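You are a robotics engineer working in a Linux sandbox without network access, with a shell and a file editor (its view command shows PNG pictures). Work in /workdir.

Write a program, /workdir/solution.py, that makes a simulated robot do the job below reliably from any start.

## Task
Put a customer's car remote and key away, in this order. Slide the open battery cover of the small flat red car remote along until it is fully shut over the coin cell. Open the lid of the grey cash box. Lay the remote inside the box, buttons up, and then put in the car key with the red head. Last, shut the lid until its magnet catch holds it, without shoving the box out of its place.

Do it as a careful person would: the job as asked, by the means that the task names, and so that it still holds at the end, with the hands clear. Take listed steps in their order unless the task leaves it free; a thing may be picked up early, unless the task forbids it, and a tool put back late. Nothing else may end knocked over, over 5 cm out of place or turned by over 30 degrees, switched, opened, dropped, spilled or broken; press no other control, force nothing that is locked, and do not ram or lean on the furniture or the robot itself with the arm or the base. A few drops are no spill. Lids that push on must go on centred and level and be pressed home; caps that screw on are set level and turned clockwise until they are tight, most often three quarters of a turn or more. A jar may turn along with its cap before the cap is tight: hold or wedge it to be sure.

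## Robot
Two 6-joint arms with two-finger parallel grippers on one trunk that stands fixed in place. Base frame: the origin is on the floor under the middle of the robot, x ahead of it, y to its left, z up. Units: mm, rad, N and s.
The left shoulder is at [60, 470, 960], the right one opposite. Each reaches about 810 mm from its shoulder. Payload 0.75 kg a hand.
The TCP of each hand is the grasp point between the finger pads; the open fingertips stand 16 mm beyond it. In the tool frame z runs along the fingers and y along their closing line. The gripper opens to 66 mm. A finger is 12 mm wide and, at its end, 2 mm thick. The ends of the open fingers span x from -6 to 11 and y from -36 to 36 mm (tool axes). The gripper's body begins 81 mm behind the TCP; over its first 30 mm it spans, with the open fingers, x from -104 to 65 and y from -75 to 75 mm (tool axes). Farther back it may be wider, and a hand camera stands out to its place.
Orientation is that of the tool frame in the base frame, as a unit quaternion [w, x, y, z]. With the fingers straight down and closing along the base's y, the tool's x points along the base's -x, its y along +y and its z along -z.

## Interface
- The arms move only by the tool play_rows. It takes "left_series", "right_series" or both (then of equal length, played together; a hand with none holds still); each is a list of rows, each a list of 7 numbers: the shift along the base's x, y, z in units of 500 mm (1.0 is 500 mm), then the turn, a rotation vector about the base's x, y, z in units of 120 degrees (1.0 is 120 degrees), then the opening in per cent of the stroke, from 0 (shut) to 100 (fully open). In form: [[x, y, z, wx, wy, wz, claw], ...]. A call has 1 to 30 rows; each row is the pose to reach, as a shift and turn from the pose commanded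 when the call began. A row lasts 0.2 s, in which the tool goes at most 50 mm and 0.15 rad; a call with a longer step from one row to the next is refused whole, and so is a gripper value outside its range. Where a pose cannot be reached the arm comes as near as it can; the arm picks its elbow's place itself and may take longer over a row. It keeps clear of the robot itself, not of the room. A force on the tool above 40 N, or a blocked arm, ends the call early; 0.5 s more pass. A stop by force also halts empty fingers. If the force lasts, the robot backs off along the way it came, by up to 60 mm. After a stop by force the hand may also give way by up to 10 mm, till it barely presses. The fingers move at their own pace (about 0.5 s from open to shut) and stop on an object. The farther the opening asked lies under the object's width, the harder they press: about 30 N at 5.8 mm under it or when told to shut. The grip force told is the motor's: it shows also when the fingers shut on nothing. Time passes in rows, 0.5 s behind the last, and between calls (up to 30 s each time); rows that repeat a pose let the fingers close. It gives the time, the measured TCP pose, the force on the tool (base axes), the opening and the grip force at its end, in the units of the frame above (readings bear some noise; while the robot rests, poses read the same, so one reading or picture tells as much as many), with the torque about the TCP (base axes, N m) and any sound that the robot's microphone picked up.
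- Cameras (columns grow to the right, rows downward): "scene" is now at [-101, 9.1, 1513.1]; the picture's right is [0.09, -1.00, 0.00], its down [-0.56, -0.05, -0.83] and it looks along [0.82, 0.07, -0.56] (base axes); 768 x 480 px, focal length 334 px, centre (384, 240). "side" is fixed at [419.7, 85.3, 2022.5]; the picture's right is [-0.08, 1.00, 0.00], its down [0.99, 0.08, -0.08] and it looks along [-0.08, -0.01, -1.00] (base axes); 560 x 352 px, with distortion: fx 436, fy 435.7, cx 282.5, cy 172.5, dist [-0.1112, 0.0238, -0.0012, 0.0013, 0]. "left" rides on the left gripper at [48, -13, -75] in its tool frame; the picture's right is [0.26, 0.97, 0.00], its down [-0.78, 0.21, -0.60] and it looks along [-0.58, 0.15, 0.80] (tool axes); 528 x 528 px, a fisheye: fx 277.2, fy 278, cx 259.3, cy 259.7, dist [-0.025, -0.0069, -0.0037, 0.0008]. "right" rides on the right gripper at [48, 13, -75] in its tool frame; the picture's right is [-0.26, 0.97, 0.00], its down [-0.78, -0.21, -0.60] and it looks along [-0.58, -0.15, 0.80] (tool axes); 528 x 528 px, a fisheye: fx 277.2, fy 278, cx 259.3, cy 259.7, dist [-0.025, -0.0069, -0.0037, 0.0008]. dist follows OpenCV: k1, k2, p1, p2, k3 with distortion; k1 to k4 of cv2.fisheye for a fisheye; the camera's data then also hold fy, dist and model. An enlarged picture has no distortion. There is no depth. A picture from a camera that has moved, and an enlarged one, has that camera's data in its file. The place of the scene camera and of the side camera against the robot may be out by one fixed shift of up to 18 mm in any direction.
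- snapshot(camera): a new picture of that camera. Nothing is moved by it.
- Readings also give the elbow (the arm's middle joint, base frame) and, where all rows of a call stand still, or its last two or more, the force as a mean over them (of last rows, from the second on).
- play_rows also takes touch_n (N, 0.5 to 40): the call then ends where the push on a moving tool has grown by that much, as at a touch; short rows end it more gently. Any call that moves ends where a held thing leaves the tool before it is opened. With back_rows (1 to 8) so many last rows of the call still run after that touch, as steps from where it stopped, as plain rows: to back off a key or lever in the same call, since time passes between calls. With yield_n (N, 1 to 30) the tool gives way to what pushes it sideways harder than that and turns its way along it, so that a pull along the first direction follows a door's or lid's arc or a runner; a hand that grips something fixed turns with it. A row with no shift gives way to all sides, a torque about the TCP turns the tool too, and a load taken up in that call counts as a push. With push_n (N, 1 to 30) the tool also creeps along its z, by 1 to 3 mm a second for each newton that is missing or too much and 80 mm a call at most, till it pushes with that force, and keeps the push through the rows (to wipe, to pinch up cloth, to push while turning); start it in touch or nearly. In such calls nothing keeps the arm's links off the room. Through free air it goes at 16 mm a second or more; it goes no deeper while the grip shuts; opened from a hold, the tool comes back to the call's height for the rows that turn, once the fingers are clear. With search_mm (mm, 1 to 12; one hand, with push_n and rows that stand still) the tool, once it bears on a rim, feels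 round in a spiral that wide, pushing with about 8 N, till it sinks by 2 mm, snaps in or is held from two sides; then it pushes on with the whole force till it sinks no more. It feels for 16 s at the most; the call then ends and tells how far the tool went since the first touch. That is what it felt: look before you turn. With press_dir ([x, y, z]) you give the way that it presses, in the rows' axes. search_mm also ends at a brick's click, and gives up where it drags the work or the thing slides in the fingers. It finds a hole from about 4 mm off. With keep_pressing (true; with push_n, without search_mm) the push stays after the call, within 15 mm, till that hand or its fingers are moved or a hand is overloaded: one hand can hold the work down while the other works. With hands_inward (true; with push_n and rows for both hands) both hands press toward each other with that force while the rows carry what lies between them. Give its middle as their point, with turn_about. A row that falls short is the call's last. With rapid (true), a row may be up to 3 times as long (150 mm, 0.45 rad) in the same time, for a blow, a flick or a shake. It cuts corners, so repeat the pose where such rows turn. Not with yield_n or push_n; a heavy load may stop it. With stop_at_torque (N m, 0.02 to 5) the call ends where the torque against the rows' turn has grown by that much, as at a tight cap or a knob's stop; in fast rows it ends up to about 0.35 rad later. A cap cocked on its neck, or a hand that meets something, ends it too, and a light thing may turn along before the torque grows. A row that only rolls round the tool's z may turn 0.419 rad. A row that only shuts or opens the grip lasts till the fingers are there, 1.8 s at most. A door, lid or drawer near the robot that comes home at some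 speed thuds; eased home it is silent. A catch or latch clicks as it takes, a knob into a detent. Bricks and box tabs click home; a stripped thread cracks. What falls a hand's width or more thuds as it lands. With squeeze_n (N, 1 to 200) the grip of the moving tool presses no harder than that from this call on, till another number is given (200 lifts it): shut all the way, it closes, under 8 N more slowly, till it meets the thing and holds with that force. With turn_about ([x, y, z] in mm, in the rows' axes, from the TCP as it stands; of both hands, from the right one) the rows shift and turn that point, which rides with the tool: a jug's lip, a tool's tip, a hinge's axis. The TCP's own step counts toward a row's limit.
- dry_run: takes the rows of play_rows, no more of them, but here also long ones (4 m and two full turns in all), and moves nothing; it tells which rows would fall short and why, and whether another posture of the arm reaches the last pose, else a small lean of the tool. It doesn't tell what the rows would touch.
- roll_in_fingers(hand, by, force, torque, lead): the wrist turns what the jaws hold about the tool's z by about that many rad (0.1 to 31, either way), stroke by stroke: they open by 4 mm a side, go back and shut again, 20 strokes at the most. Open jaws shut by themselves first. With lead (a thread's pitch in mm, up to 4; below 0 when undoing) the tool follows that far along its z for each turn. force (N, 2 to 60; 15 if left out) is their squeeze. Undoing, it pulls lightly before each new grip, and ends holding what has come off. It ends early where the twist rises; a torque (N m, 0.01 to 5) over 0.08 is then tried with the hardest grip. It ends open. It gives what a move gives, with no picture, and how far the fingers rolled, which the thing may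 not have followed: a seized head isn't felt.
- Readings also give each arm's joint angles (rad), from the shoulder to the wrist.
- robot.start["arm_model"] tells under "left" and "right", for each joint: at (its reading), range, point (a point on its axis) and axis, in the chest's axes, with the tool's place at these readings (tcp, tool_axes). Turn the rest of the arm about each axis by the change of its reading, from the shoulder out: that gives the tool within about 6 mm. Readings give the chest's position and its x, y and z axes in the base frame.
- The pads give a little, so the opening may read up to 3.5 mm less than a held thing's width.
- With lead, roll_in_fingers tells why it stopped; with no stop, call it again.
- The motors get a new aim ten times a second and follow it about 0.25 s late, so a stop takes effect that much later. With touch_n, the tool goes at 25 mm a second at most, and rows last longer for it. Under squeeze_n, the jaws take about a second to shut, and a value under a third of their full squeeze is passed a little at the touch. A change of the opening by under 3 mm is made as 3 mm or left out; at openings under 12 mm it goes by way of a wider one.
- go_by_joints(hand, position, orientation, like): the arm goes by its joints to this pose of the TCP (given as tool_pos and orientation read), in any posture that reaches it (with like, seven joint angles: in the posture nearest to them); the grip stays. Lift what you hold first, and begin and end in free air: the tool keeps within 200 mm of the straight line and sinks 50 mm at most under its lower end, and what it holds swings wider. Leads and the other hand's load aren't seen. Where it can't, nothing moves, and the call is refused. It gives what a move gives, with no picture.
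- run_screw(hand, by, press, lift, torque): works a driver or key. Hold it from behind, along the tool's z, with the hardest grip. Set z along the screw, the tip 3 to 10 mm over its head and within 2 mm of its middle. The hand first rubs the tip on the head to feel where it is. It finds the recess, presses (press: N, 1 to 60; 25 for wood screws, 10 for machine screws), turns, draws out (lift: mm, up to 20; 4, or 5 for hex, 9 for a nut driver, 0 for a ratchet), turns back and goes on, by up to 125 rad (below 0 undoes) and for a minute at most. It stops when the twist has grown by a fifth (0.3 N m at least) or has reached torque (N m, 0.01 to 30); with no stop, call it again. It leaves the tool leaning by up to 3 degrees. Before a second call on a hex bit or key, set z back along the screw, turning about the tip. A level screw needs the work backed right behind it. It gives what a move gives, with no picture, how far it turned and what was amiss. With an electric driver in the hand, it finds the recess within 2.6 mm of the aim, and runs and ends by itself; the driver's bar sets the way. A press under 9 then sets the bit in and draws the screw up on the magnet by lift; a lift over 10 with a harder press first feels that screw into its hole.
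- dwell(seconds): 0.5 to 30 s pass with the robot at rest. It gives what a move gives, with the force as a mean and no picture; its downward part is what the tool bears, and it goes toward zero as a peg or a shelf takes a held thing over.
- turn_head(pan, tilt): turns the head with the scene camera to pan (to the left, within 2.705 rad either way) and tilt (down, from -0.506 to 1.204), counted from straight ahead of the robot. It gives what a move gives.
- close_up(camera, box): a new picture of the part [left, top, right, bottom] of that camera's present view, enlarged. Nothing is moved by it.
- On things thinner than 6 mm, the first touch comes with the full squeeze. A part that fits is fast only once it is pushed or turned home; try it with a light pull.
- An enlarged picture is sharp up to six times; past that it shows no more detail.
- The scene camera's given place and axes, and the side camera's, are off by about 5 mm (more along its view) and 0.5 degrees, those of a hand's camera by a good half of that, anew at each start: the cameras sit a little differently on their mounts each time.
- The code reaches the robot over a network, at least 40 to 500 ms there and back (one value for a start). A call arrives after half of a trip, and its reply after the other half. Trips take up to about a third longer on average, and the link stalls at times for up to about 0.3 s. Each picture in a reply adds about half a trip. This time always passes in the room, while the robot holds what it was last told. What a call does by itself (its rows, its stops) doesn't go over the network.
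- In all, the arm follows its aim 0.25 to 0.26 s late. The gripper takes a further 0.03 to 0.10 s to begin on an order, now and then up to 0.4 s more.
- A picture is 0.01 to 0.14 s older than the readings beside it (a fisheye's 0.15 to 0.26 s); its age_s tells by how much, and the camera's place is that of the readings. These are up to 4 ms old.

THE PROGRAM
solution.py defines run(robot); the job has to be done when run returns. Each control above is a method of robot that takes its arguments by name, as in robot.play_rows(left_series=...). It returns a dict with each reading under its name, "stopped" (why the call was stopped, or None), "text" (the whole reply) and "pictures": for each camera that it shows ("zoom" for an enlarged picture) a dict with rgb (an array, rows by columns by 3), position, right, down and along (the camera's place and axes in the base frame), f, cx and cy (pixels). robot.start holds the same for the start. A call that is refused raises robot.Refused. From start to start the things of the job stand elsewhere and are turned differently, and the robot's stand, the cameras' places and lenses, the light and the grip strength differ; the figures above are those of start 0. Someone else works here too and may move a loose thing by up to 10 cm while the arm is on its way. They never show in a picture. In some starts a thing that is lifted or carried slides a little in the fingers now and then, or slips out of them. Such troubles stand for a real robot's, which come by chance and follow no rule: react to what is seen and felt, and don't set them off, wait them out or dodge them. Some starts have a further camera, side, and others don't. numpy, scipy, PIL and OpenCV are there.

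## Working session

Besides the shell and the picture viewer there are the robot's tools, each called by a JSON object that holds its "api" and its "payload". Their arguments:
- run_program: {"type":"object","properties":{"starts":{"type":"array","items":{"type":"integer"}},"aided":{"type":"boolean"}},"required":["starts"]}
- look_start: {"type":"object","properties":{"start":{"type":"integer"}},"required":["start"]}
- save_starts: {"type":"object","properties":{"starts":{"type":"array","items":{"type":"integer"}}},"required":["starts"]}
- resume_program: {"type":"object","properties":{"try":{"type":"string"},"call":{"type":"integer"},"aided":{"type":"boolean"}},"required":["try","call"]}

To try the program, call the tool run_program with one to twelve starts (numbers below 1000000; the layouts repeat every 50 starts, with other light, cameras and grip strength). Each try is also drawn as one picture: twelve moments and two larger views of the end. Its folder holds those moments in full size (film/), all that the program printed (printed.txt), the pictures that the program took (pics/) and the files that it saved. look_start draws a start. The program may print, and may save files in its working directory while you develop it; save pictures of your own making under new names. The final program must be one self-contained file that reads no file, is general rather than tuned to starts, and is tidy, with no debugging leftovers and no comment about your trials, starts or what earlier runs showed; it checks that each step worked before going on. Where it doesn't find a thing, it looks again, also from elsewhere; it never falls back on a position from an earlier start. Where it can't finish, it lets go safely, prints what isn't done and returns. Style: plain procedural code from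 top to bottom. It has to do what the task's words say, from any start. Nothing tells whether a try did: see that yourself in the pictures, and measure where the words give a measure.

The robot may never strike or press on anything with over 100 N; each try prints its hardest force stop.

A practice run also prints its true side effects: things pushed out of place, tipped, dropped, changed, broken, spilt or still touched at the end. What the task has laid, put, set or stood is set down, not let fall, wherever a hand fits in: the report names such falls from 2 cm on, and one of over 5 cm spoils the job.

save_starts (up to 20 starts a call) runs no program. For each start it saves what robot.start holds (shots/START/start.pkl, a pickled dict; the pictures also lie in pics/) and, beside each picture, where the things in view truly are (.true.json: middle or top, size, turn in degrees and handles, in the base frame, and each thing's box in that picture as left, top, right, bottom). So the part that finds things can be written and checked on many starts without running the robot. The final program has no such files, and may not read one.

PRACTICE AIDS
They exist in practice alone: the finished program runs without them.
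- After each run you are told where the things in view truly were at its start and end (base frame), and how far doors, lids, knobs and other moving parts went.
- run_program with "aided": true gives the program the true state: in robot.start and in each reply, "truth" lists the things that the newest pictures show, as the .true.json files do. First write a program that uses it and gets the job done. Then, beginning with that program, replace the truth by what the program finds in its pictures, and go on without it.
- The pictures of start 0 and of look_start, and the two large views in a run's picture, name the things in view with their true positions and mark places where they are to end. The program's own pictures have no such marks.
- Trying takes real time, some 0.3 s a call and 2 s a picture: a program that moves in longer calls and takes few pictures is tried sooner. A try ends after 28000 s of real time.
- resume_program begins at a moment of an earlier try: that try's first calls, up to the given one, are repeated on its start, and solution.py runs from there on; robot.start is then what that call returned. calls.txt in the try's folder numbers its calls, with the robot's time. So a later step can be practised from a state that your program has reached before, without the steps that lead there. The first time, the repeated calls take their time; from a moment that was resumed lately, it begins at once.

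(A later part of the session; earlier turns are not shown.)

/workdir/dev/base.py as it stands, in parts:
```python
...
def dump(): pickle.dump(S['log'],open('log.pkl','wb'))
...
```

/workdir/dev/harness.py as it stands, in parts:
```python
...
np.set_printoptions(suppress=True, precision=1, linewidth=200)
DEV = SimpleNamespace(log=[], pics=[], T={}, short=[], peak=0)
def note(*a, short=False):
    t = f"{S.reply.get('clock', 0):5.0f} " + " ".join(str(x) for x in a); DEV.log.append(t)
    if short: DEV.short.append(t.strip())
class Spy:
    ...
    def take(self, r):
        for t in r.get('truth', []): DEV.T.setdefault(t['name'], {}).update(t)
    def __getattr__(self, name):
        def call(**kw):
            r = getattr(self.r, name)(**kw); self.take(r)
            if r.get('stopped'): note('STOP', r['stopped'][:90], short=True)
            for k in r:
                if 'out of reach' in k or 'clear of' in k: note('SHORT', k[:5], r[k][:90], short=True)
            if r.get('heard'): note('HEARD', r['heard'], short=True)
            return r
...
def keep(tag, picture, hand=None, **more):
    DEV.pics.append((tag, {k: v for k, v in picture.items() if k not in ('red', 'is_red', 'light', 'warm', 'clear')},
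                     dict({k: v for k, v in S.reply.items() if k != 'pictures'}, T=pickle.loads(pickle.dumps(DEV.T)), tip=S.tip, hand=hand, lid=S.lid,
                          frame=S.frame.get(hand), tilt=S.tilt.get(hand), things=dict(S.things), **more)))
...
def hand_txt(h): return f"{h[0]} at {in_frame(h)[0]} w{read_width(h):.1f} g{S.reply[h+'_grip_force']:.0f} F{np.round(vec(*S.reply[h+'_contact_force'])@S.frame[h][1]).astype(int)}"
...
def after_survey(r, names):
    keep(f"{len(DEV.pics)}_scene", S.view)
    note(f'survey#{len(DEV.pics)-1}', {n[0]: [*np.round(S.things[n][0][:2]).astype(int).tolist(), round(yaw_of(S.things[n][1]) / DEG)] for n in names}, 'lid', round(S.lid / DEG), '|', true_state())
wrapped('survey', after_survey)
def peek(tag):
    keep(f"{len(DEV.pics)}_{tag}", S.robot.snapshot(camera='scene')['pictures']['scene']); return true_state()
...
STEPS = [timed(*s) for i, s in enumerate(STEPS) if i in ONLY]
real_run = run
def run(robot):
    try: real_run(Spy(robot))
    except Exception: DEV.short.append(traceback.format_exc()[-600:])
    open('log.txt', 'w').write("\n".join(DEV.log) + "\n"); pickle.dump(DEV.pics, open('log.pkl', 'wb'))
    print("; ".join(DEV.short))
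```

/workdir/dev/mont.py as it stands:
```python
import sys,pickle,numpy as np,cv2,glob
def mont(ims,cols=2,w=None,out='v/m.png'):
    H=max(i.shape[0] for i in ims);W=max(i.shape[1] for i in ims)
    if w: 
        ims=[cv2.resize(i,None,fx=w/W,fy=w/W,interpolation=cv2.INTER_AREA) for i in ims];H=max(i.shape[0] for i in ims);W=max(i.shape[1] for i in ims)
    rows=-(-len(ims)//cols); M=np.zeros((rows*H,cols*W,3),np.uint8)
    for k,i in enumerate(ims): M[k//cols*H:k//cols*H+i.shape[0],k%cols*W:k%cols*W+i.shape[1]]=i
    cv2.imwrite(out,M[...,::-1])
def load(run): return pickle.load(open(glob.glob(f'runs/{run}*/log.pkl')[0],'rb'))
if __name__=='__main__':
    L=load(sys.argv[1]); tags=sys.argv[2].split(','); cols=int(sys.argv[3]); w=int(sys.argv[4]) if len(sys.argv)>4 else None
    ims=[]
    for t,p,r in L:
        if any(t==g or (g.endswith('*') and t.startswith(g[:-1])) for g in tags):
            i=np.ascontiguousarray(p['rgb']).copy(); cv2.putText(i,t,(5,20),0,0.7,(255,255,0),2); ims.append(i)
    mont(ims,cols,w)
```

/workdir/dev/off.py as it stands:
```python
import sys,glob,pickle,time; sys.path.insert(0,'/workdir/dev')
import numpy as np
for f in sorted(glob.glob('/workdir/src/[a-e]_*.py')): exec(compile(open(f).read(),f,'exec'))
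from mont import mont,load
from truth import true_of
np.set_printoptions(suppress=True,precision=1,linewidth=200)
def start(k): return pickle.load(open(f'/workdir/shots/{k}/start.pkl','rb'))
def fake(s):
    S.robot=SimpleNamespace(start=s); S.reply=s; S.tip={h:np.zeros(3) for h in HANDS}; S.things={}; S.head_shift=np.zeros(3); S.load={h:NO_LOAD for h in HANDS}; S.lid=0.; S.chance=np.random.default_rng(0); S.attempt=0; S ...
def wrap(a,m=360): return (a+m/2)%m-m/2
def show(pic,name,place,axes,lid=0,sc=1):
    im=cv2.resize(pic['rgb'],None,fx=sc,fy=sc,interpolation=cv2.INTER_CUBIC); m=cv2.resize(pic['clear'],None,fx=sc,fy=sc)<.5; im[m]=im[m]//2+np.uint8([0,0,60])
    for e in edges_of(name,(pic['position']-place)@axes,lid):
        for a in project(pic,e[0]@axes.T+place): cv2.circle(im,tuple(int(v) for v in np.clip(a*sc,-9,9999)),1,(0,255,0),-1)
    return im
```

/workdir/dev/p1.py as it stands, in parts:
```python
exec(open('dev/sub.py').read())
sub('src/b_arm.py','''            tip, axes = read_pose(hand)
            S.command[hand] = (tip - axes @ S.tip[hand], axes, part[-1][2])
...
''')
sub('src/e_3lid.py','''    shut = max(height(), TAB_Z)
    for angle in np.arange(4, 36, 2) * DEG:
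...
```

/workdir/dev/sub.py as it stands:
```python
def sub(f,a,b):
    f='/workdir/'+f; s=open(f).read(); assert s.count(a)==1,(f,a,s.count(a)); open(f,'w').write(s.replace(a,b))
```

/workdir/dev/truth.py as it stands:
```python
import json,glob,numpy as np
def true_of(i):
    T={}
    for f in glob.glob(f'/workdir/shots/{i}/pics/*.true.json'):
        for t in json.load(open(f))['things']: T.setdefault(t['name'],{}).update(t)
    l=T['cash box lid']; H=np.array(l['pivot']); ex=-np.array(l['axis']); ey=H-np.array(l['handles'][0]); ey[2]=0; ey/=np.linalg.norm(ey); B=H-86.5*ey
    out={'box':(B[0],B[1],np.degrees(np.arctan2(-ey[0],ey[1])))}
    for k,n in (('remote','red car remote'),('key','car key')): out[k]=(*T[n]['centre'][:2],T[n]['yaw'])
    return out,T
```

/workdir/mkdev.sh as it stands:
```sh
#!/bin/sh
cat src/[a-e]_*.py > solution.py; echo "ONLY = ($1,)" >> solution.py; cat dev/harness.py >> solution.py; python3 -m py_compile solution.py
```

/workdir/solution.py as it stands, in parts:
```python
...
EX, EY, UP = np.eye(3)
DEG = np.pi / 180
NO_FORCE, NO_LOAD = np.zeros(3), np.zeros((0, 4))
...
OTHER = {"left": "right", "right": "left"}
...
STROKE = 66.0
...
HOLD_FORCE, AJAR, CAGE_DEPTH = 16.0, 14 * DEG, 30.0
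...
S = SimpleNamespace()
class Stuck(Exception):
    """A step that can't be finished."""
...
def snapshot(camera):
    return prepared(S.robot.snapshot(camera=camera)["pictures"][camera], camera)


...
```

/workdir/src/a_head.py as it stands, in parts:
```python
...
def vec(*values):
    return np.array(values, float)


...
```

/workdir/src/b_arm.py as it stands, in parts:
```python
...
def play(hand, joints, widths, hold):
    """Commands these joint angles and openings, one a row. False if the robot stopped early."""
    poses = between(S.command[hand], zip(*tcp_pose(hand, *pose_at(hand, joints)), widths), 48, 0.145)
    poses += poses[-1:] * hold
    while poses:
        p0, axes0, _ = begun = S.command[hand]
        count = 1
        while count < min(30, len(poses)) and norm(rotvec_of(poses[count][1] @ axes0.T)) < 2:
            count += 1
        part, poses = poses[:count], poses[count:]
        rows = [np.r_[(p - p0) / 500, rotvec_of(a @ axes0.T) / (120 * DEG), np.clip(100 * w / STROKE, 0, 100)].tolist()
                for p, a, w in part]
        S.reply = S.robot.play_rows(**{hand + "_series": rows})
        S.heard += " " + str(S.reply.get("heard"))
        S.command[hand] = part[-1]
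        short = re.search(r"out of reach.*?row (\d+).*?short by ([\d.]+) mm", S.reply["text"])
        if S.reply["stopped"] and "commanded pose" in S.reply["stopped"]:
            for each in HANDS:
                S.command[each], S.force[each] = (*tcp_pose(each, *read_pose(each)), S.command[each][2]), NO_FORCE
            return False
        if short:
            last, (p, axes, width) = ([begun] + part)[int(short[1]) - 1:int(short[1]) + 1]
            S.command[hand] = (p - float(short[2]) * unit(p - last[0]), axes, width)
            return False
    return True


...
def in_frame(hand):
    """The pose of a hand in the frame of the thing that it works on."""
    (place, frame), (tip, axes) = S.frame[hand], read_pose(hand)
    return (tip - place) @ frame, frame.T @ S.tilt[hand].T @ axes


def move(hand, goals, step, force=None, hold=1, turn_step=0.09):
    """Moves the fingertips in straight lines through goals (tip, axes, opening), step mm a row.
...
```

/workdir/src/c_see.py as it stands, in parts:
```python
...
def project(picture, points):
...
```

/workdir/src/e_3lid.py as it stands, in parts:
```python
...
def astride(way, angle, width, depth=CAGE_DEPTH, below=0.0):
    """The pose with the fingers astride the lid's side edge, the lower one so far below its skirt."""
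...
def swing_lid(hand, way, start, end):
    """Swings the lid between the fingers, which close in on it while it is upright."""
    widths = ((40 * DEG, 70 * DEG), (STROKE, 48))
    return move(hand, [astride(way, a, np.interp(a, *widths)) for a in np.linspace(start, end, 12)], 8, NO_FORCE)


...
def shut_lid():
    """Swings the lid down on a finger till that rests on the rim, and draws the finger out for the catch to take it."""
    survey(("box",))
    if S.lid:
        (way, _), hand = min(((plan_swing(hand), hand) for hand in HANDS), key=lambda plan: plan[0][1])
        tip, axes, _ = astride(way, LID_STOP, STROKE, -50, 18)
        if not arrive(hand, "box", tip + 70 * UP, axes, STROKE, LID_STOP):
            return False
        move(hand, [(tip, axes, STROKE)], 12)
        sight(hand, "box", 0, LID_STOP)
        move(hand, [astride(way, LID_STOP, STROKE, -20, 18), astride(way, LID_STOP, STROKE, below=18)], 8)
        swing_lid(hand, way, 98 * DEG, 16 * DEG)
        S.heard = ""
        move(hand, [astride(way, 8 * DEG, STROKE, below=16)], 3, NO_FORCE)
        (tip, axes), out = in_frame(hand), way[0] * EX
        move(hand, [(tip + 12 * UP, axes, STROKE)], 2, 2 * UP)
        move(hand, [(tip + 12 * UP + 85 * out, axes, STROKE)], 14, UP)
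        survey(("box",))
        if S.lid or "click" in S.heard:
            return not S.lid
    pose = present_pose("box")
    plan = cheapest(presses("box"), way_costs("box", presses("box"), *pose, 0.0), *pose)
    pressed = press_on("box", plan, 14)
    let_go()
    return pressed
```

{"api": "run_program", "payload": {"starts": [34,31], "aided": true}}

```text
start 34: the program ran to its end; ended at 385 s after 185 calls; force stops 0; side effects: none; picture: runs/042_start34/film.png
truly, at the start (base frame, mm): red car remote battery cover middle [421.0, -248.0, 894.0], slid to 24.0 (shut 0.0, open 24.0); cash box lid middle [456.0, -15.0, 956.0], turned to -0.0 degrees (shut 0.0, open 105.0); red car remote middle [420.0, -249.0, 886.0], turned 127.0 degrees; car key middle [426.0, 224.0, 883.0], turned -4.0 degrees; blister pack middle [451.0, 509.0, 884.0], turned -91.0 degrees; blister pack middle [450.0, 419.0, 884.0], turned -87.0 degrees; blister pack middle [451.0, 329.0, 884.0], turned -88.0 degrees; coin cell middle [402.0, -262.0, 890.0], turned 127.0 degrees; red car remote unlock button middle [434.0, -227.0, 896.0], slid to -0.0 (shut 0.0, open 2.0); red car remote lock button middle [445.0, -242.0, 896.0], slid to -0.0 (shut 0.0, open 2.0); cash box middle [456.0, -13.0, 906.0], turned 3.0 degrees; access card middle [497.0, -368.0, 883.0], turned -91.0 degrees; key record middle [450.0, 780.0, 880.0], its own corners [[336.0, 648.0, 880.0], [545.0, 633.0, 880.0], [564.0, 912.0, 880.0], [355.0, 927.0, 880.0]], 100% lying open
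truly, at the end (base frame, mm): red car remote battery cover middle [407.0, -28.0, 898.0], slid to 0.0 (shut 0.0, open 24.0); cash box lid middle [452.0, -15.0, 956.0], turned to -0.0 degrees (shut 0.0, open 105.0); red car remote middle [406.0, -5.0, 890.0], turned -178.0 degrees; car key middle [497.0, -12.0, 887.0], turned 7.0 degrees; blister pack middle [451.0, 509.0, 884.0], turned -91.0 degrees; blister pack middle [450.0, 419.0, 884.0], turned -87.0 degrees; blister pack middle [451.0, 329.0, 884.0], turned -88.0 degrees; access card middle [499.0, -477.0, 883.0], turned -90.0 degrees; access card middle [498.0, -373.0, 883.0], turned -90.0 degrees; card tray middle [532.0, -428.0, 886.0], turned -88.0 degrees; access card middle [565.0, -476.0, 883.0], turned -88.0 degrees; access card middle [564.0, -373.0, 883.0], turned -89.0 degrees; battery pack middle [520.0, -720.0, 906.0], turned -82.0 degrees; key record middle [450.0, 780.0, 880.0], its own corners [[336.0, 648.0, 880.0], [545.0, 633.0, 880.0], [564.0, 912.0, 880.0], [355.0, 927.0, 880.0]], 100% lying open
truly, parts that move: red car remote battery cover slides from 0 (shut) to 24 (open) mm: 24 at the start, 0 to 24 on the way, 0 at the end; cash box lid turns from 0 (shut) to 105 (open) degrees: -0 at the start, -0 to 105 on the way, -0 at the end; red car remote unlock button slides from 0 (shut) to 2 (open) mm: -0 at the start, -0 to -0 on the way, -0 at the end; red car remote lock button slides from 0 (shut) to 2 (open) mm: -0 at the start, -0 to -0 on the way, -0 at the end; label printer print button slides from 0 (shut) to 2 (open) mm: -0 at the start, -0 to -0 on the way, -0 at the end; electronics bench cards drawer slides from 0 (shut) to 330 (open) mm: 0 at the start, 0 to 0 on the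 way, 0 at the end; heat sealer arm turns from 0 (shut) to 28 (open) degrees: -0 at the start, -0 to -0 on the way, -0 at the end; label printer lid turns from 0 (shut) to 100 (open) degrees: -0 at the start, -0 to -0 on the way, -0 at the end
38 cover 24.0; 49 cover 4.0; 57 STOP stopped in row 7 (right hand): the held thing left the tool; the commanded pose is now the; 57 HEARD thud; 69 cover 0.0; 71 == shutting the battery cover True; 105 hold_box l True lid -0.0; 126 break_catch r True lid 11.0; 139 ajar 13 lid 12.6; 174 == opening the box True; 229 carry remote r c1 True; 229 == laying the remote in the box True; 263 sight#32 box NONE q0.00 lid0 d [0. 0. 0.] tilt [0. 0. 0.] tip [ 1.6 -0.8 83.6]; 273 carry key l c5 True; 273 == putting the key in the box True; 308 HEARD click; 318 == shutting the box True; 351 move_box off [ 4.  -8.5] 0.2; 351 == leaving the box in its place False; 385 move_box off [-4.1  0.6] -0.7; 385 == leaving the box in its place True

start 31: the program ran to its end; ended at 844 s after 368 calls; force stops 2, the hardest at 40 N; side effects: none; picture: runs/042_start31/film.png
truly, at the start (base frame, mm): red car remote battery cover middle [421.0, -81.0, 894.0], slid to 24.0 (shut 0.0, open 24.0); cash box lid middle [478.0, 97.0, 956.0], turned to -0.0 degrees (shut 0.0, open 105.0); red car remote middle [422.0, -82.0, 886.0], turned -112.0 degrees; car key middle [344.0, 342.0, 883.0], turned 114.0 degrees; blister pack middle [451.0, 429.0, 884.0], turned -88.0 degrees; blister pack middle [450.0, 519.0, 884.0], turned -87.0 degrees; blister pack middle [451.0, 609.0, 884.0], turned -91.0 degrees; access card middle [497.0, -372.0, 883.0], turned -91.0 degrees; battery pack middle [520.0, -620.0, 906.0], turned -82.0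 degrees; card tray middle [530.0, -320.0, 886.0], turned -90.0 degrees; access card middle [563.0, -372.0, 883.0], turned -89.0 degrees; access card middle [497.0, -268.0, 883.0], turned -91.0 degrees; battery pack middle [510.0, -730.0, 906.0], turned -95.0 degrees; access card middle [563.0, -268.0, 883.0], turned -90.0 degrees
truly, at the end (base frame, mm): red car remote battery cover middle [354.0, -82.0, 894.0], slid to 0.0 (shut 0.0, open 24.0); cash box lid middle [450.0, 93.0, 956.0], turned to -0.0 degrees (shut 0.0, open 105.0); red car remote middle [333.0, -74.0, 886.0], turned -111.0 degrees; car key middle [344.0, 342.0, 883.0], turned 114.0 degrees; blister pack middle [451.0, 429.0, 884.0], turned -88.0 degrees; blister pack middle [450.0, 519.0, 884.0], turned -87.0 degrees; blister pack middle [451.0, 609.0, 884.0], turned -91.0 degrees; access card middle [497.0, -372.0, 883.0], turned -91.0 degrees; battery pack middle [520.0, -620.0, 906.0], turned -82.0 degrees; card tray middle [530.0, -320.0, 886.0], turned -90.0 degrees; access card middle [497.0, -268.0, 883.0], turned -91.0 degrees; access card middle [563.0, -372.0, 883.0], turned -89.0 degrees; battery pack middle [510.0, -730.0, 906.0], turned -95.0 degrees; access card middle [563.0, -268.0, 883.0], turned -90.0 degrees
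truly, parts that move: red car remote battery cover slides from 0 (shut) to 24 (open) mm: 24 at the start, -0 to 24 on the way, 0 at the end; cash box lid turns from 0 (shut) to 105 (open) degrees: -0 at the start, -0 to 0.2 on the way, -0 at the end; red car remote lock button slides from 0 (shut) to 2 (open) mm: -0 at the start, -0 to -0 on the way, -0 at the end; red car remote unlock button slides from 0 (shut) to 2 (open) mm: -0 at the start, -0 to -0 on the way, -0 at the end; label printer print button slides from 0 (shut) to 2 (open) mm: -0 at the start, -0 to -0 on the way, -0 at the end; electronics bench cards drawer slides from 0 (shut) to 330 (open) mm: 0 at the start, 0 to 0 on the way, 0 at the end; label printer lid turns from 0 (shut) to 100 (open) degrees: -0 at the start, -0 to -0 on the way, -0 at the end; heat sealer arm turns from 0 (shut) to 28 (open) degrees: -0 at the start, -0 to -0 on the way, -0 at the end
Not done: opening the box, laying the remote in the box, putting the key in the box, shutting the box, leaving the box in its place (five attempts failed).
29 cover 24.0; 39 cover 4.0; 46 HEARD thud; 53 cover 0.0; 55 == shutting the battery cover True; 90 drag remote r c4 True; 130 STOP stopped in row 12 (left hand): the held thing left the tool; the commanded pose is now the; 147 move_box off [10.5 -1.7] -18.7; 195 move_box off [-0.6 -2.3] -11.7; 215 hold_box r True lid -0.0; 239 break_catch l True lid 0.1; 239 STOP stopped in row 4 (left hand): the force on the tool passed its limit at 40 N (the readings; 251 ajar 10 lid 0.0; 291 == opening the box False; 337 move_box off [ 2.1 -2.2] 0.9; 357 hold_box r True lid -0.0; 385 break_catch l True lid 0.1; 393 sight#43 box NONE q0.37 lid19 d [0. 0. 0.] tilt [0. 0. 0.] tip [-171.1   10.5  168.4];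 398 == opening the box False; 440 hold_box r True lid -0.0; 462 break_catch l True lid -0.0; 474 ajar 10 lid -0.0; 513 == opening the box False; 535 hold_box r True lid -0.0; 558 break_catch l True lid -0.0; 569 ajar 10 lid -0.0; 609 == opening the box False; 646 STOP stopped in row 30 (left hand): the held thing left the tool; the commanded pose is now the; 668 move_box off [34.9 -0.7] 33.5; 702 STOP stopped in row 13 (left hand): the held thing left the tool; the commanded pose is now the; 720 move_box off [22.8  4.4] 31.1; 769 move_box off [ 5.8 -1. ] 14.2; 784 hold_box l True lid -0.0; 796 STOP stopped in row 6 (right hand): the force on the tool passed its limit at 40 N (the reading; 804 break_catch r True lid -0.0; 816 ajar 9 lid -0.0; 816 == opening the box False
```

```bash
cd /workdir; grep -v " plan " runs/042_start31/log.txt | cut -c1-150 | awk '$1>=105 && $1<=262' 
```

```text
  115  travel l e [  0.5  -3.3 -11.2] q [-0.49, 0.66, 0.81, -0.59, 1.38, -2.0]
  115 sight#17 box ok q0.93 lid0 d [-7.6  6.9 -4.5] tilt [ 1.1 -0.3  0. ] tip [  9.1  -8.4 172.4]
  118  move l at [  4.9   0.3 107.7] w31.2 g0 F[-11 -23   2] e [  0.4   0.3 -11.3]
  118 sight#18 box ok q0.90 lid0 d [-7.8  8.4 -5.3] tilt [ 1.  -0.3  0. ] tip [  3.5   0.  108.5]
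  121  move l at [-3.2  0.  93.4] w31.2 g0 F[-2 -5  6] e [ 0.8  0.  -0.7]
  122  move l at [-4.6 -0.8 85.5] w30.4 g0 F[-2 -8 15] e [-0.6 -0.8  4.5]
  124  stay l at [-4.7 -0.4 85.8] w31.2 g0 F[-4 -2  0]
  130  stay l at [-4.5 -0.3 85.8] w8.0 g8 F[-2 -1  1]
  130 STOP stopped in row 12 (left hand): the held thing left the tool; the commanded pose is now the
  134  move l at [-8.  24.4 99.3] w0.0 g16 F[ 1  2 -1] e [-3.  -3.6 13.6]
  136  move l at [ -4.1  27.1 103.8] w0.0 g16 F[ -9 -15   2] e [-1.2 -3.3 18. ]
  137  stay l at [ -5.   26.8 105.4] w0.0 g17 F[-2 -2 -4]
  139  stay l at [ -5.9  25.3 107.8] w13.7 g0 F[-6 -6 -4]
  141  move l at [  0.5  26.  195.4] w13.7 g0 F[ 0  1 -9] e [ 0.4 -2.2 10.1]
  147  travel l e [-2.5 -3.4 12.4] q [0.0, -0.14, 1.39, 0.0, 1.89, 0.0]
  147 survey#19 {'b': [463, 85, 94]} lid 0 | lid -0.0 piv [371.0, 90.0, 935.0] cov 0.0 rem [333.0, -74.0, 886.0] key [344.0, 342.0, 883.0]
  147 move_box off [10.5 -1.7] -18.7
  165  travel l e [ 0.3 -3.9  8.9] q [-0.53, 0.54, 1.0, -0.56, 1.25, -2.08]
  165 sight#20 box ok q0.94 lid0 d [-6.5  6.2 -4.1] tilt [ 1.5 -0.2  0. ] tip [  8.7  -6.1 192. ]
  168  move l at [  6.8   1.5 118.3] w31.2 g0 F[-1 -3  7] e [ 2.2  1.5 -0.7]
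  168 sight#21 box ok q0.89 lid0 d [-7.   7.5 -4.4] tilt [ 1.5 -0.4  0. ] tip [  5.5   1.1 118.6]
  171  move l at [-4.3  0.7 94.3] w31.2 g0 F[-2 -3  7] e [-0.4  0.7  0.2]
  173  move l at [-4.  -0.3 85.2] w30.8 g0 F[-3 -8 16] e [-0.  -0.3  4.1]
  174  stay l at [-3.9 -0.1 85.2] w31.2 g0 F[-4 -5  1]
  181  stay l at [-3.6  0.2 85.1] w8.0 g7 F[-4 -4  1]
  184  move l at [-3.2 10.5 91.4] w8.0 g22 F[-13 -17  -3] e [-2.   1.1  6.3]
  186  stay l at [-3.2 10.4 91.6] w8.0 g23 F[-1 -3 -2]
  187  stay l at [-1.7  9.7 90.8] w22.0 g0 F[-1 -3 -1]
  190  move l at [  5.3  10.7 168.7] w22.0 g0 F[ -1   0 -10] e [ 1.3 -1.1  0.1]
  195  travel l e [-1.   1.5 11.1] q [0.0, -0.14, 1.39, 0.0, 1.89, 0.0]
  195 survey#22 {'b': [452, 84, 101]} lid 0 | lid -0.0 piv [361.0, 79.0, 935.0] cov 0.0 rem [333.0, -74.0, 886.0] key [344.0, 342.0, 883.0]
  195 move_box off [-0.6 -2.3] -11.7
  204  travel r e [  0.5  -0.6 -11.7] q [0.68, 0.67, 0.98, 0.3, 0.84, 2.01]
  204 sight#23 box ok q0.99 lid0 d [-1.4  6.8  0.7] tilt [2.4 2.  0. ] tip [-133.9  -45.5  120. ]
  206  move r at [-144.9  -34.4   85.3] w0.0 g18 F[ 13 -19   1] e [-3.6  0.9 -7.1]
  207  move r at [-140.8  -35.9   68.6] w0.0 g18 F[ 0 -4  7] e [-1.6 -0.6 -0.8]
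  207 sight#24 box ok q0.99 lid-0 d [ 3.6  6.1 -0.2] tilt [2. 2. 0.] tip [-139.2  -32.8   69.5]
  210  move r at [-126.6  -34.5   65.3] w0.0 g18 F[-11  17  -3] e [1.7 0.7 0.9]
  213  move r at [-125.1  -35.7   45.9] w0.0 g18 F[-1 -4  8] e [ 0.2 -0.5  3.5]
  215  move r at [-124.8  -34.4   46.1] w0.0 g18 F[-15  12  20] e [-1.7  1.3  0.2]
  215 hold_box r True lid -0.0
  224  travel l e [ 0.6 -3.2 -2. ] q [-0.21, 0.94, 0.93, -1.38, 1.47, -2.86]
  224 sight#26 box ok q0.61 lid-0 d [-6.   7.1 -3.6] tilt [1.3 1.4 0. ] tip [  31.1 -113.3  130.9]
  227  move l at [  36.1 -102.7   74.9] w60.8 g0 F[-1 -4  4] e [ 0.4 -2.  -0.4]
  227 sight#27 box ok q0.71 lid0 d [-9.4 10.1 -4.4] tilt [1.6 1.3 0. ] tip [  35.1 -104.6   75.8]
  230  move l at [ 14.7 -84.8  71.7] w61.2 g0 F[ -7 -22  -6] e [-0.8 -0.3 -1.7]
  232  move l at [ 15.7 -83.8  84. ] w61.6 g2 F[ -1   0 -11] e [ 0.3  0.8 -5.3]
  233  stay l at [ 15.3 -84.   85.2] w62.7 g4 F[ -5 -15 -11]
  234  stay l at [ 15.  -84.8  88.4] w63.1 g5 F[ -1  -6 -15]
  236  stay l at [ 15.1 -84.8  93. ] w63.1 g5 F[  3   1 -16]
  237  stay l at [ 14.7 -85.4  99.9] w63.1 g5 F[ -2  -9 -18]
  239  move l at [ 17.7 -83.9  87.1] w62.3 g4 F[ -8 -24 -28] e [  2.2  -4.8 -38.9]
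  239 break_catch l True lid 0.1
  239 STOP stopped in row 4 (left hand): the force on the tool passed its limit at 40 N (the readings
  240  stay r at [-118.5  -31.3   45.9] w0.0 g18 F[ 5 -8  2]
  242  move r at [-142.1  -34.8   88.9] w0.0 g18 F[ 12 -17  -2] e [ 1.4 -3.5 13. ]
  248  travel r e [ 8.6 -3.5 12. ] q [0.43, 0.61, 1.55, 2.04, 1.02, -0.95]
  248 sight#29 box ok q0.62 lid9 d [ 7.4 18.9  9.1] tilt [5.4 2.9 0. ] tip [-194.5  -20.   171.1]
  251  move r at [-151.8  -34.7  125.7] w66.1 g0 F[-5 11  4] e [-1.1 -4.4 13.5]
  251 sight#30 box ok q0.64 lid10 d [11.7 14.  13.9] tilt [5.5 4.  0. ] tip [-146.6  -29.8  121. ]
  251 ajar 10 lid 0.0
  257  move r at [-102.3  -71.4  105.5] w65.7 g0 F[-15  19   5] e [-9.6 -7.5  2. ]
  259  move r at [-91.9 -57.  134.8] w66.1 g0 F[  9 -20  -6] e [ 0.8 -0.9 11.7]
  260  move l at [  67.6 -101.6   84.5] w60.0 g3 F[ -1   5 -13] e [-0.3  1.6 -7.4]
```

```bash
cd /workdir; grep -v " plan " runs/042_start34/log.txt | cut -c1-150 | awk '($1>=112 && $1<=127) || ($1>=205 && $1<=352)' 
```

```text
  113  move r at [ -21.2 -110.    68.7] w59.7 g0 F[-11  -4   5] e [ 2.3 -3.2 -6.7]
  113 sight#18 box ok q0.77 lid0 d [14.5  1.2  8.7] tilt [5.4 6.  0. ] tip [ -21.8 -108.7   68. ]
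  118  move r at [-15.3 -79.   62.2] w59.7 g0 F[-8 -6  3] e [  0.9  -1.2 -11.1]
  120  move r at [-16.1 -78.2  82.1] w60.2 g0 F[  2   1 -10] e [ 0.1 -0.3 -7.2]
  121  stay r at [-15.6 -78.3  84.2] w59.9 g0 F[-2  0 -8]
  122  stay r at [-15.3 -78.1  85.1] w60.8 g3 F[  2   0 -10]
  124  stay r at [-14.7 -78.2  91.9] w60.2 g2 F[  0   0 -12]
  125  stay r at [-14.  -77.3 107.2] w60.2 g1 F[ -1  -2 -11]
  126  move r at [-13.7 -73.  117.4] w60.2 g0 F[  0  -1 -12] e [ 2.4 -0.6 -8.7]
  126 break_catch r True lid 11.0
  218  travel r e [-3.8  0.5 -6. ] q [0.76, 0.73, 0.96, 0.42, 1.12, 2.19]
  218 sight#27 box ok q0.72 lid105 d [-4.2 -2.5 -3. ] tilt [-2.5  3.2  0. ] tip [-38.4 -12.4  82.5]
  223  move r at [-41.   1.  19.] w39.4 g26 F[1 0 4] e [-1.  -0.5 -2.5]
  225  move r at [-41.2   5.4   8.7] w39.4 g26 F[ 3 -1 15] e [-1.2  1.1  6.2]
  227  stay r at [-43.4   3.1   9.5] w54.0 g0 F[-12 -15  -2]
  229  move r at [-43.8 -12.2  73.8] w54.0 g0 F[-1  0 -9] e [-0.5 -1.4 -5.7]
  229 sight#28 remote ok q0.99 lid0 d [0. 0. 0.] tilt [-2.2  5.   0. ] tip [ 3.2 18.3 69.9]
  229 carry remote r c1 True
  229 == laying the remote in the box True
  235  travel r e [-1.4  0.6  2.4] q [0.0, -0.14, 1.39, 0.0, 1.89, 0.0]
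  235 survey#29 {'b': [467, -4, 1], 'k': [407, 225, -4]} lid 105 | lid 105.0 piv [460.0, 83.0, 935.0] cov 0.0 rem [415.0, 6.0, 890.0] key [426.0, 224.
  241  travel l e [-0.9 -0.4  0.1] q [-0.91, 0.08, 1.94, 0.89, 0.74, -1.4]
  241 sight#30 key ok q1.00 lid0 d [-10.2 -12.9  12.5] tilt [2.1 0.3 0. ] tip [-16.3  11.6  87.2]
  243  move l at [-9.7  3.  34.4] w47.8 g0 F[ 1 -2  7] e [-3.3  3.  -5.2]
  243 sight#31 key ok q1.00 lid0 d [-15.8 -14.4   9.3] tilt [2.3 0.1 0. ] tip [-4.4  5.5 37.5]
  245  move l at [ 2.3  0.4 13.9] w47.8 g0 F[-10   7   3] e [-1.2  0.4 -0.6]
  247  move l at [2.6 0.5 1.1] w48.1 g1 F[-3 -2 12] e [-0.9  0.5 -0.5]
  248  stay l at [2.7 1.2 1.9] w47.8 g0 F[-2  2 -2]
  251  stay l at [3.1 2.8 2.5] w24.8 g26 F[-1  4  0]
  253  move l at [-17.3   0.9  88.3] w24.8 g26 F[  3   0 -10] e [1.2 0.9 5.7]
  263  travel l e [ 0.2 -0.8 -2.9] q [-1.06, 0.93, 0.71, 0.74, 1.17, -1.26]
  263 sight#32 box NONE q0.00 lid0 d [0. 0. 0.] tilt [0. 0. 0.] tip [ 1.6 -0.8 83.6]
  266  move l at [19.4  0.8 20.4] w24.8 g26 F[ 1 -6  6] e [-0.2  0.8 -2.2]
  268  move l at [23.1 -1.6 12.5] w24.8 g26 F[-10  16  12] e [-0.5 -1.6  9. ]
  270  stay l at [22.7 -2.2 12.5] w39.7 g0 F[  5 -11   1]
  273  move l at [ 3.4 -0.8 79.1] w40.0 g0 F[ 0  2 -9] e [ 0.5  1.4 -3.4]
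  273 sight#33 key ok q0.98 lid0 d [0. 0. 0.] tilt [1.9 2.  0. ] tip [-23.2  -0.7  66.5]
  273 carry key l c5 True
  273 == putting the key in the box True
  279  travel l e [-3.2 -1.5  5.1] q [0.0, -0.14, 1.39, 0.0, 1.89, 0.0]
  279 survey#34 {'b': [467, -1, 1]} lid 105 | lid 105.0 piv [460.0, 86.0, 934.0] cov 0.0 rem [415.0, 8.0, 890.0] key [506.0, -1.0, 887.0]
  285  travel l e [ 0.7  0.2 -2.2] q [-1.51, 0.22, 1.76, 1.58, 1.54, -2.23]
  285 sight#35 box ok q0.77 lid105 d [-26.8 -27.8   1. ] tilt [2.  2.3 0. ] tip [-156.1  155.8  252.2]
  289  move l at [-176.   136.6  182.8] w64.8 g0 F[2 2 5] e [-1.  -0.6 -2.6]
  289 sight#36 box ok q0.73 lid105 d [-35.1 -30.    3.1] tilt [2.  1.2 0. ] tip [-166.9  140.2  180.6]
  294  move l at [-94.5 135.4 190.4] w64.8 g0 F[-5 12  0] e [ 0.5 -1.9  5. ]
  303  move l at [-82.5 -62.4 106.4] w65.9 g0 F[-7 20 -1] e [ 0.5  0.6 -6.7]
  306  move l at [-80.9 -76.3  93.4] w64.0 g0 F[-6 17 13] e [ 1.4 -1.5 19.5]
  308  move l at [-80.2 -75.1  98.8] w65.9 g1 F[  1  -5 -11] e [ 0.7  1.1 -6.6]
  308 HEARD click
  310  move l at [-162.3  -72.7   96.4] w65.9 g0 F[  4 -19  -6] e [ 3.5  3.6 -9.1]
  318  travel l e [-2.7  1.1  1.1] q [0.0, -0.14, 1.39, 0.0, 1.89, 0.0]
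  318 survey#37 {'b': [407, -22, -5]} lid 0 | lid -0.0 piv [416.0, 67.0, 934.0] cov 0.0 rem [363.0, -6.0, 890.0] key [452.0, -25.0, 887.0]
  318 == shutting the box True
  318 survey#38 {'b': [407, -22, -5]} lid 0 | lid -0.0 piv [416.0, 67.0, 934.0] cov 0.0 rem [363.0, -6.0, 890.0] key [452.0, -25.0, 887.0]
  324  travel r e [ 4.9  2.1 -5.5] q [1.22, 0.68, 0.84, -0.76, 1.42, 1.35]
  324 sight#39 box ok q1.00 lid0 d [ 9.4 -1.9 -1.2] tilt [3.4 0.7 0. ] tip [-28.5   0.7 175.2]
  327  move r at [ -6.2   2.1 117.7] w31.3 g0 F[0 4 6] e [ 0.2  2.1 -1.8]
  327 sight#40 box ok q0.99 lid0 d [11.4 -1.6 -0.5] tilt [3.8 0.6 0. ] tip [ -8.    1.4 117.1]
  330  move r at [ 2.4 -0.4 91.3] w31.3 g0 F[1 6 6] e [-1.2 -0.4 -3.2]
  332  move r at [ 2.4 -0.9 86. ] w31.6 g2 F[-2  3 13] e [-1.1 -0.9  4.5]
  333  stay r at [ 2.2 -1.1 86. ] w31.3 g0 F[ 3 11  3]
  336  stay r at [ 0.7 -1.1 86.2] w7.8 g21 F[ 0 -7  0]
  340  move r at [51.7 10.5 86.9] w7.8 g21 F[ -5 -11  -5] e [2.2 0.9 0.7]
  342  stay r at [51.1  9.7 85.8] w7.8 g21 F[4 9 0]
  344  stay r at [50.7  8.5 85.6] w21.9 g0 F[-1 -5 -3]
  346  move r at [ 43.    7.9 160.5] w21.9 g0 F[ 0 -2 -8] e [-0.8  0.4 -2.2]
  351  travel r e [-4.5  0.3  0.3] q [0.0, -0.14, 1.39, 0.0, 1.89, 0.0]
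  351 survey#41 {'b': [460, -24, 3]} lid 0 | lid -0.0 piv [455.0, 64.0, 934.0] cov 0.0 rem [413.0, -15.0, 890.0] key [505.0, -21.0, 887.0]
  351 move_box off [ 4.  -8.5] 0.2
  351 == leaving the box in its place False
  351 survey#42 {'b': [460, -24, 3]} lid 0 | lid -0.0 piv [455.0, 64.0, 934.0] cov 0.0 rem [413.0, -15.0, 890.0] key [505.0, -21.0, 887.0]
```

```bash
cd /workdir; cat > dev/p2.py <<'E'
exec(open('dev/sub.py').read())
sub('src/b_arm.py','''np.clip(100 * w / STROKE, 0, 100)].tolist()''','''min(100 * w / STROKE, 100) * (w > 12)].tolist()''')
sub('src/e_3lid.py','''        swing_lid(hand, way, 98 * DEG, 16 * DEG)
        S.heard = ""
        move(hand, [astride(way, 8 * DEG, STROKE, below=16)], 3, NO_FORCE)
        (tip, axes), out = in_frame(hand), way[0] * EX
        move(hand, [(tip + 12 * UP, axes, STROKE)], 2, 2 * UP)
        move(hand, [(tip + 12 * UP + 85 * out, axes, STROKE)], 14, UP)
''','''        swing_lid(hand, way, 98 * DEG, 22 * DEG)
        S.heard = ""
        tip, axes, _ = astride(way, AJAR, STROKE)
        move(hand, [(tip, axes, STROKE)], 4, 2 * UP)
        move(hand, [(tip + 85 * way[0] * EX, axes, STROKE)], 14, 2 * UP)
''')
sub('dev/harness.py','''            r = getattr(self.r, name)(**kw); self.take(r)
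''','''            r = getattr(self.r, name)(**kw); self.take(r); DEV.n += 1
''')
sub('dev/harness.py','''short=[], peak=0)''','''short=[], peak=0, n=0, ckpt={}, watch=())''')
sub('dev/harness.py','''    keep(f"{len(DEV.pics)}_scene", S.view)
    note(f'survey#{len(DEV.pics)-1}',''','''    keep(f"{len(DEV.pics)}_scene", S.view)
    DEV.ckpt[DEV.n] = pickle.dumps({k: v for k, v in vars(S).items() if k not in ('robot', 'reply', 'view', 'cover_gap')})
    note(f'survey#{len(DEV.pics)-1} @{DEV.n}',''')
sub('dev/harness.py','''real_run = run
''','''real_run = run
def resumed(state, n):
    global set_up, align_head_camera
    def set_up(robot):
        vars(S).update(pickle.loads(state)); S.robot, S.reply, S.attempt = robot, robot.start, 0; DEV.n = n
    align_head_camera = lambda: None
def box_truth():
    b = DEV.T.get('cash box', {}); l = DEV.T.get('cash box lid', {})
    return f"box {b.get('centre')} lid {l.get('now')} piv {l.get('pivot')} axis {l.get('axis')}"
def watch(hand, tag):
    keep(f"{len(DEV.pics)}_{tag}", S.robot.snapshot(camera=hand)['pictures'][hand], hand); peek(tag); note(f'  watch#{len(DEV.pics)-2}', tag, box_truth(), '|', hand_txt(OTHER[hand]))
''')
sub('dev/harness.py','''pickle.dump(DEV.pics, open('log.pkl', 'wb'))''','''pickle.dump(DEV.pics, open('log.pkl', 'wb')); pickle.dump(DEV.ckpt, open('ckpt.pkl', 'wb'))''')
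E
python3 dev/p2.py; cat > mkres.sh <<'E'
#!/bin/sh
# mkres.sh steps run call
sh mkdev.sh $1; python3 -c "
import pickle;print('resumed(%r, %d)'%(pickle.load(open('runs/$2/ckpt.pkl','rb'))[$3],$3))" >> solution.py
E
cat > dev/x1.py <<'E'
_bc = break_catch
def break_catch(hand, tab):
    global stay
    _s = stay
    def stay(h, *a, **k):
        r = _s(h, *a, **k); watch(h, 'lift'); return r
    try: r = _bc(hand, tab)
    finally: stay = _s
    raise Stuck('experiment over')
E
sh mkdev.sh 1; cat dev/x1.py >> solution.py; python3 - <<'E'
import pickle
p=pickle.load(open('/workdir/runs/042_start31/log.pkl','rb'))
print(p[1][2]['T']['cash box'], p[1][2]['T']['cash box lid'])
E
cat dev/vs.py | head -30
```

```text
{'name': 'cash box', 'centre': [476.0, 97.0, 906.0], 'size': [250.0, 168.0, 53.0], 'yaw': 88.0, 'tilt': 0, 'foot_top_z': [880.0, 933.0]} {'name': 'cash box lid', 'centre': [478.0, 97.0, 956.0], 'handles': [[563.0, 94.0, 940.0]], 'moves': 'turns', 'axis': [-0.03, -1.0, 0.0], 'pivot': [390.0, 100.0, 934.0], 'now': -0.0, 'shut_open': [0.0, 105.0]}
exec(open('/workdir/dev/off.py').read())
def runlog(run): return pickle.load(open(glob.glob(f'/workdir/runs/{run}/log.pkl')[0],'rb'))
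def restore(entry):
    tag,p,r=entry; fake(r); S.tip=r['tip']; S.things=r['things']; S.lid=r['lid']; return prepared(p,r['hand'] or 'scene'),r
def true_box(r):
    l=r['T']['cash box lid']; ex=-vec(*l['axis']); ex=unit(ex*(1,1,0)); ey=np.cross(UP,ex); H=vec(*l['pivot'])
    return vec(*(H-86.5*ey)[:2],BENCH),np.column_stack([ex,ey,UP]),l['now']*DEG
if __name__=='__main__':
    ims=[]
    for a in sys.argv[2:]:
        run,ks=a.split(':'); L=runlog(run)
        for k in ks.split(','):
            p,r=restore(L[int(k)]); h=r['hand']
            if h and 'name' in r:
                tip=read_tip(h); pl,ax=r['frame']; t=r['tilt']; im=show(p,r['name'],tip+t@(pl-tip),t@ax,r['seen_lid'])
            else: im=p['rgb'].copy()
            cv2.putText(im,L[int(k)][0],(5,25),0,0.9,(255,255,0),2); ims.append(im)
    mont(ims,min(len(ims),4),int(sys.argv[1]))
```

{"api": "run_program", "payload": {"starts": [31], "aided": true}}

```text
start 31: the program ran to its end; ended at 161 s after 76 calls; force stops 0; side effects: cash box was pushed out of place; picture: runs/043_start31/film.png
truly, at the start (base frame, mm): red car remote battery cover middle [421.0, -81.0, 894.0], slid to 24.0 (shut 0.0, open 24.0); cash box lid middle [478.0, 97.0, 956.0], turned to -0.0 degrees (shut 0.0, open 105.0); red car remote middle [422.0, -82.0, 886.0], turned -112.0 degrees; car key middle [344.0, 342.0, 883.0], turned 114.0 degrees; blister pack middle [451.0, 429.0, 884.0], turned -88.0 degrees; blister pack middle [450.0, 519.0, 884.0], turned -87.0 degrees; blister pack middle [451.0, 609.0, 884.0], turned -91.0 degrees; access card middle [497.0, -372.0, 883.0], turned -91.0 degrees; battery pack middle [520.0, -620.0, 906.0], turned -82.0 degrees; card tray middle [530.0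, -320.0, 886.0], turned -90.0 degrees; access card middle [563.0, -372.0, 883.0], turned -89.0 degrees; access card middle [497.0, -268.0, 883.0], turned -91.0 degrees; battery pack middle [510.0, -730.0, 906.0], turned -95.0 degrees; access card middle [563.0, -268.0, 883.0], turned -90.0 degrees
truly, at the end (base frame, mm): red car remote battery cover middle [338.0, -75.0, 894.0], slid to 23.6 (shut 0.0, open 24.0); cash box lid middle [426.0, 111.0, 956.0], turned to -0.0 degrees (shut 0.0, open 105.0); red car remote middle [339.0, -75.0, 886.0], turned -112.0 degrees; car key middle [344.0, 342.0, 883.0], turned 114.0 degrees; blister pack middle [451.0, 429.0, 884.0], turned -88.0 degrees; blister pack middle [450.0, 519.0, 884.0], turned -87.0 degrees; blister pack middle [451.0, 609.0, 884.0], turned -91.0 degrees; access card middle [497.0, -372.0, 883.0], turned -91.0 degrees; battery pack middle [520.0, -620.0, 906.0], turned -82.0 degrees; card tray middle [530.0, -320.0, 886.0], turned -90.0 degrees; access card middle [497.0, -268.0, 883.0], turned -91.0 degrees; access card middle [563.0, -372.0, 883.0], turned -89.0 degrees; battery pack middle [510.0, -730.0, 906.0], turned -95.0 degrees; access card middle [563.0, -268.0, 883.0], turned -90.0 degrees
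truly, parts that move: red car remote battery cover slides from 0 (shut) to 24 (open) mm: 24 at the start, 23.6 to 24 on the way, 23.6 at the end; cash box lid turns from 0 (shut) to 105 (open) degrees: -0 at the start, -0 to 0.2 on the way, -0 at the end; red car remote lock button slides from 0 (shut) to 2 (open) mm: -0 at the start, -0 to -0 on the way, -0 at the end; red car remote unlock button slides from 0 (shut) to 2 (open) mm: -0 at the start, -0 to -0 on the way, -0 at the end; label printer print button slides from 0 (shut) to 2 (open) mm: -0 at the start, -0 to -0 on the way, -0 at the end; electronics bench cards drawer slides from 0 (shut) to 330 (open) mm: 0 at the start, 0 to 0 on the way, 0 at the end; label printer lid turns from 0 (shut) to 100 (open) degrees: -0 at the start, -0 to -0 on the way, -0 at the end
Not done: opening the box (experiment over).
50 drag remote r c5 True; 104 move_box off [-2.4 -1.9] -0.1; 123 hold_box r True lid -0.0; 147 break_catch l True lid 0.1
```

```bash
cd /workdir; grep -v " plan " runs/043_start31/log.txt | cut -c1-200 | awk '$1>=100'; cat > dev/w.py <<'E'
exec(open('/workdir/dev/off.py').read())
# w.py size run:k,k  -> hand pictures cropped / scene pictures cropped round the box
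ims=[]
for a in sys.argv[2:]:
    run,ks=a.split(':'); L=pickle.load(open(f'/workdir/runs/{run}/log.pkl','rb'))
    for k in ks.split(','):
        tag,p,r=L[int(k)]; im=p['rgb'].copy()
        if im.shape[1]==768:
            u=project(p,vec(*r['T']['cash box']['centre'])+30*UP).astype(int); im=im[max(u[1]-100,0):u[1]+100,u[0]-100:u[0]+100]
        im=cv2.resize(im,(528,528),interpolation=cv2.INTER_CUBIC); cv2.putText(im,tag,(5,25),0,0.9,(255,255,0),2); ims.append(im)
mont(ims,min(len(ims),4),int(sys.argv[1]))
E
```

```text
  104  travel l e [-4.6 -1.9  4.4] q [0.0, -0.14, 1.39, 0.0, 1.89, 0.0]
  104 survey#9 @46 {'b': [448, 86, 112]} lid 0 | lid -0.0 piv [364.0, 63.0, 935.0] cov 23.6 rem [339.0, -75.0, 886.0] key [344.0, 342.0, 883.0]
  104 move_box off [-2.4 -1.9] -0.1
  112  travel r e [ -1.5   0.9 -11.7] q [0.65, 0.73, 0.94, 0.49, 0.75, 1.61]
  112 sight#10 box ok q1.00 lid0 d [-1.1  6.1  1.9] tilt [2.7 2.1 0. ] tip [-131.4  -42.3  118.9]
  114  move r at [-147.3  -38.3   84. ] w0.0 g17 F[  8 -23   0] e [-6.  -2.6 -8.6]
  115  move r at [-142.2  -35.9   69.8] w0.0 g17 F[ 0 -5  6] e [-2.9 -0.2  0.2]
  115 sight#11 box ok q0.99 lid-0 d [3. 6. 1.] tilt [3.4 2.2 0. ] tip [-140.7  -32.2   70.7]
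  118  move r at [-126.7  -33.4   62.5] w0.0 g16 F[-6 18  2] e [ 1.6  2.3 -2. ]
  121  move r at [-125.4  -36.    47.6] w0.0 g16 F[-2 -3  8] e [-0.2 -0.2  5.1]
  123  move r at [-123.2  -31.    48. ] w0.0 g16 F[-12  13  24] e [0.2 4.9 0.4]
  123 hold_box r True lid -0.0
  132  travel l e [ 1.  -0.6 -6.3] q [-0.18, 0.85, 1.09, -1.39, 1.46, -2.79]
  132 sight#13 box ok q0.75 lid0 d [-7.4 10.5 -4.8] tilt [0.5 1.1 0. ] tip [  29.1 -115.1  127.8]
  136  move l at [  34.7 -102.3   74.3] w60.8 g0 F[-1 -5  5] e [ 0.9  0.5 -1. ]
  136 sight#14 box ok q0.75 lid0 d [-11.3   8.8  -5.8] tilt [0.9 1.  0. ] tip [  35.4 -106.3   75.4]
  139  move l at [ 16.4 -83.1  71. ] w60.8 g1 F[-10 -20  -7] e [ 1.3  0.1 -2.3]
  141  move l at [ 17.  -81.7  85.9] w61.6 g2 F[  0  -1 -13] e [ 1.9  1.5 -3.4]
  142  stay l at [ 18.3 -80.3  87.6] w62.7 g4 F[ -2  -4 -12]
  142   watch#15 lift box [434.0, 101.0, 907.0] lid 0.1 piv [355.0, 67.0, 935.0] axis [0.39, -0.92, -0.01] | r at [-118.7  -29.7   48. ] w0.0 g16 F[-8  1 26]
  144  stay l at [ 19.2 -78.6  91.8] w63.1 g5 F[ -2  -4 -15]
  144   watch#17 lift box [432.0, 101.0, 910.0] lid 0.2 piv [354.0, 66.0, 938.0] axis [0.4, -0.91, -0.03] | r at [-118.1  -29.6   47.6] w0.0 g17 F[-8  1 26]
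  145  stay l at [ 20.3 -76.3  98.3] w63.1 g4 F[  2   2 -17]
  145   watch#19 lift box [430.0, 101.0, 915.0] lid 0.2 piv [353.0, 63.0, 943.0] axis [0.42, -0.91, -0.07] | r at [-118.1  -29.5   47.2] w0.0 g17 F[-8  0 27]
  147  move l at [ 14.5 -73.2 118.1] w61.9 g3 F[  1   0 -15] e [-0.6  4.5 -7.9]
  147 break_catch l True lid 0.1
  156  travel l e [-4.3 -0.3  6.2] q [0.0, -0.14, 1.39, 0.0, 1.89, 0.0]
  160  travel r e [-5.4  5.6  7.9] q [0.0, -0.14, 1.39, 0.0, 1.89, 0.0]
```

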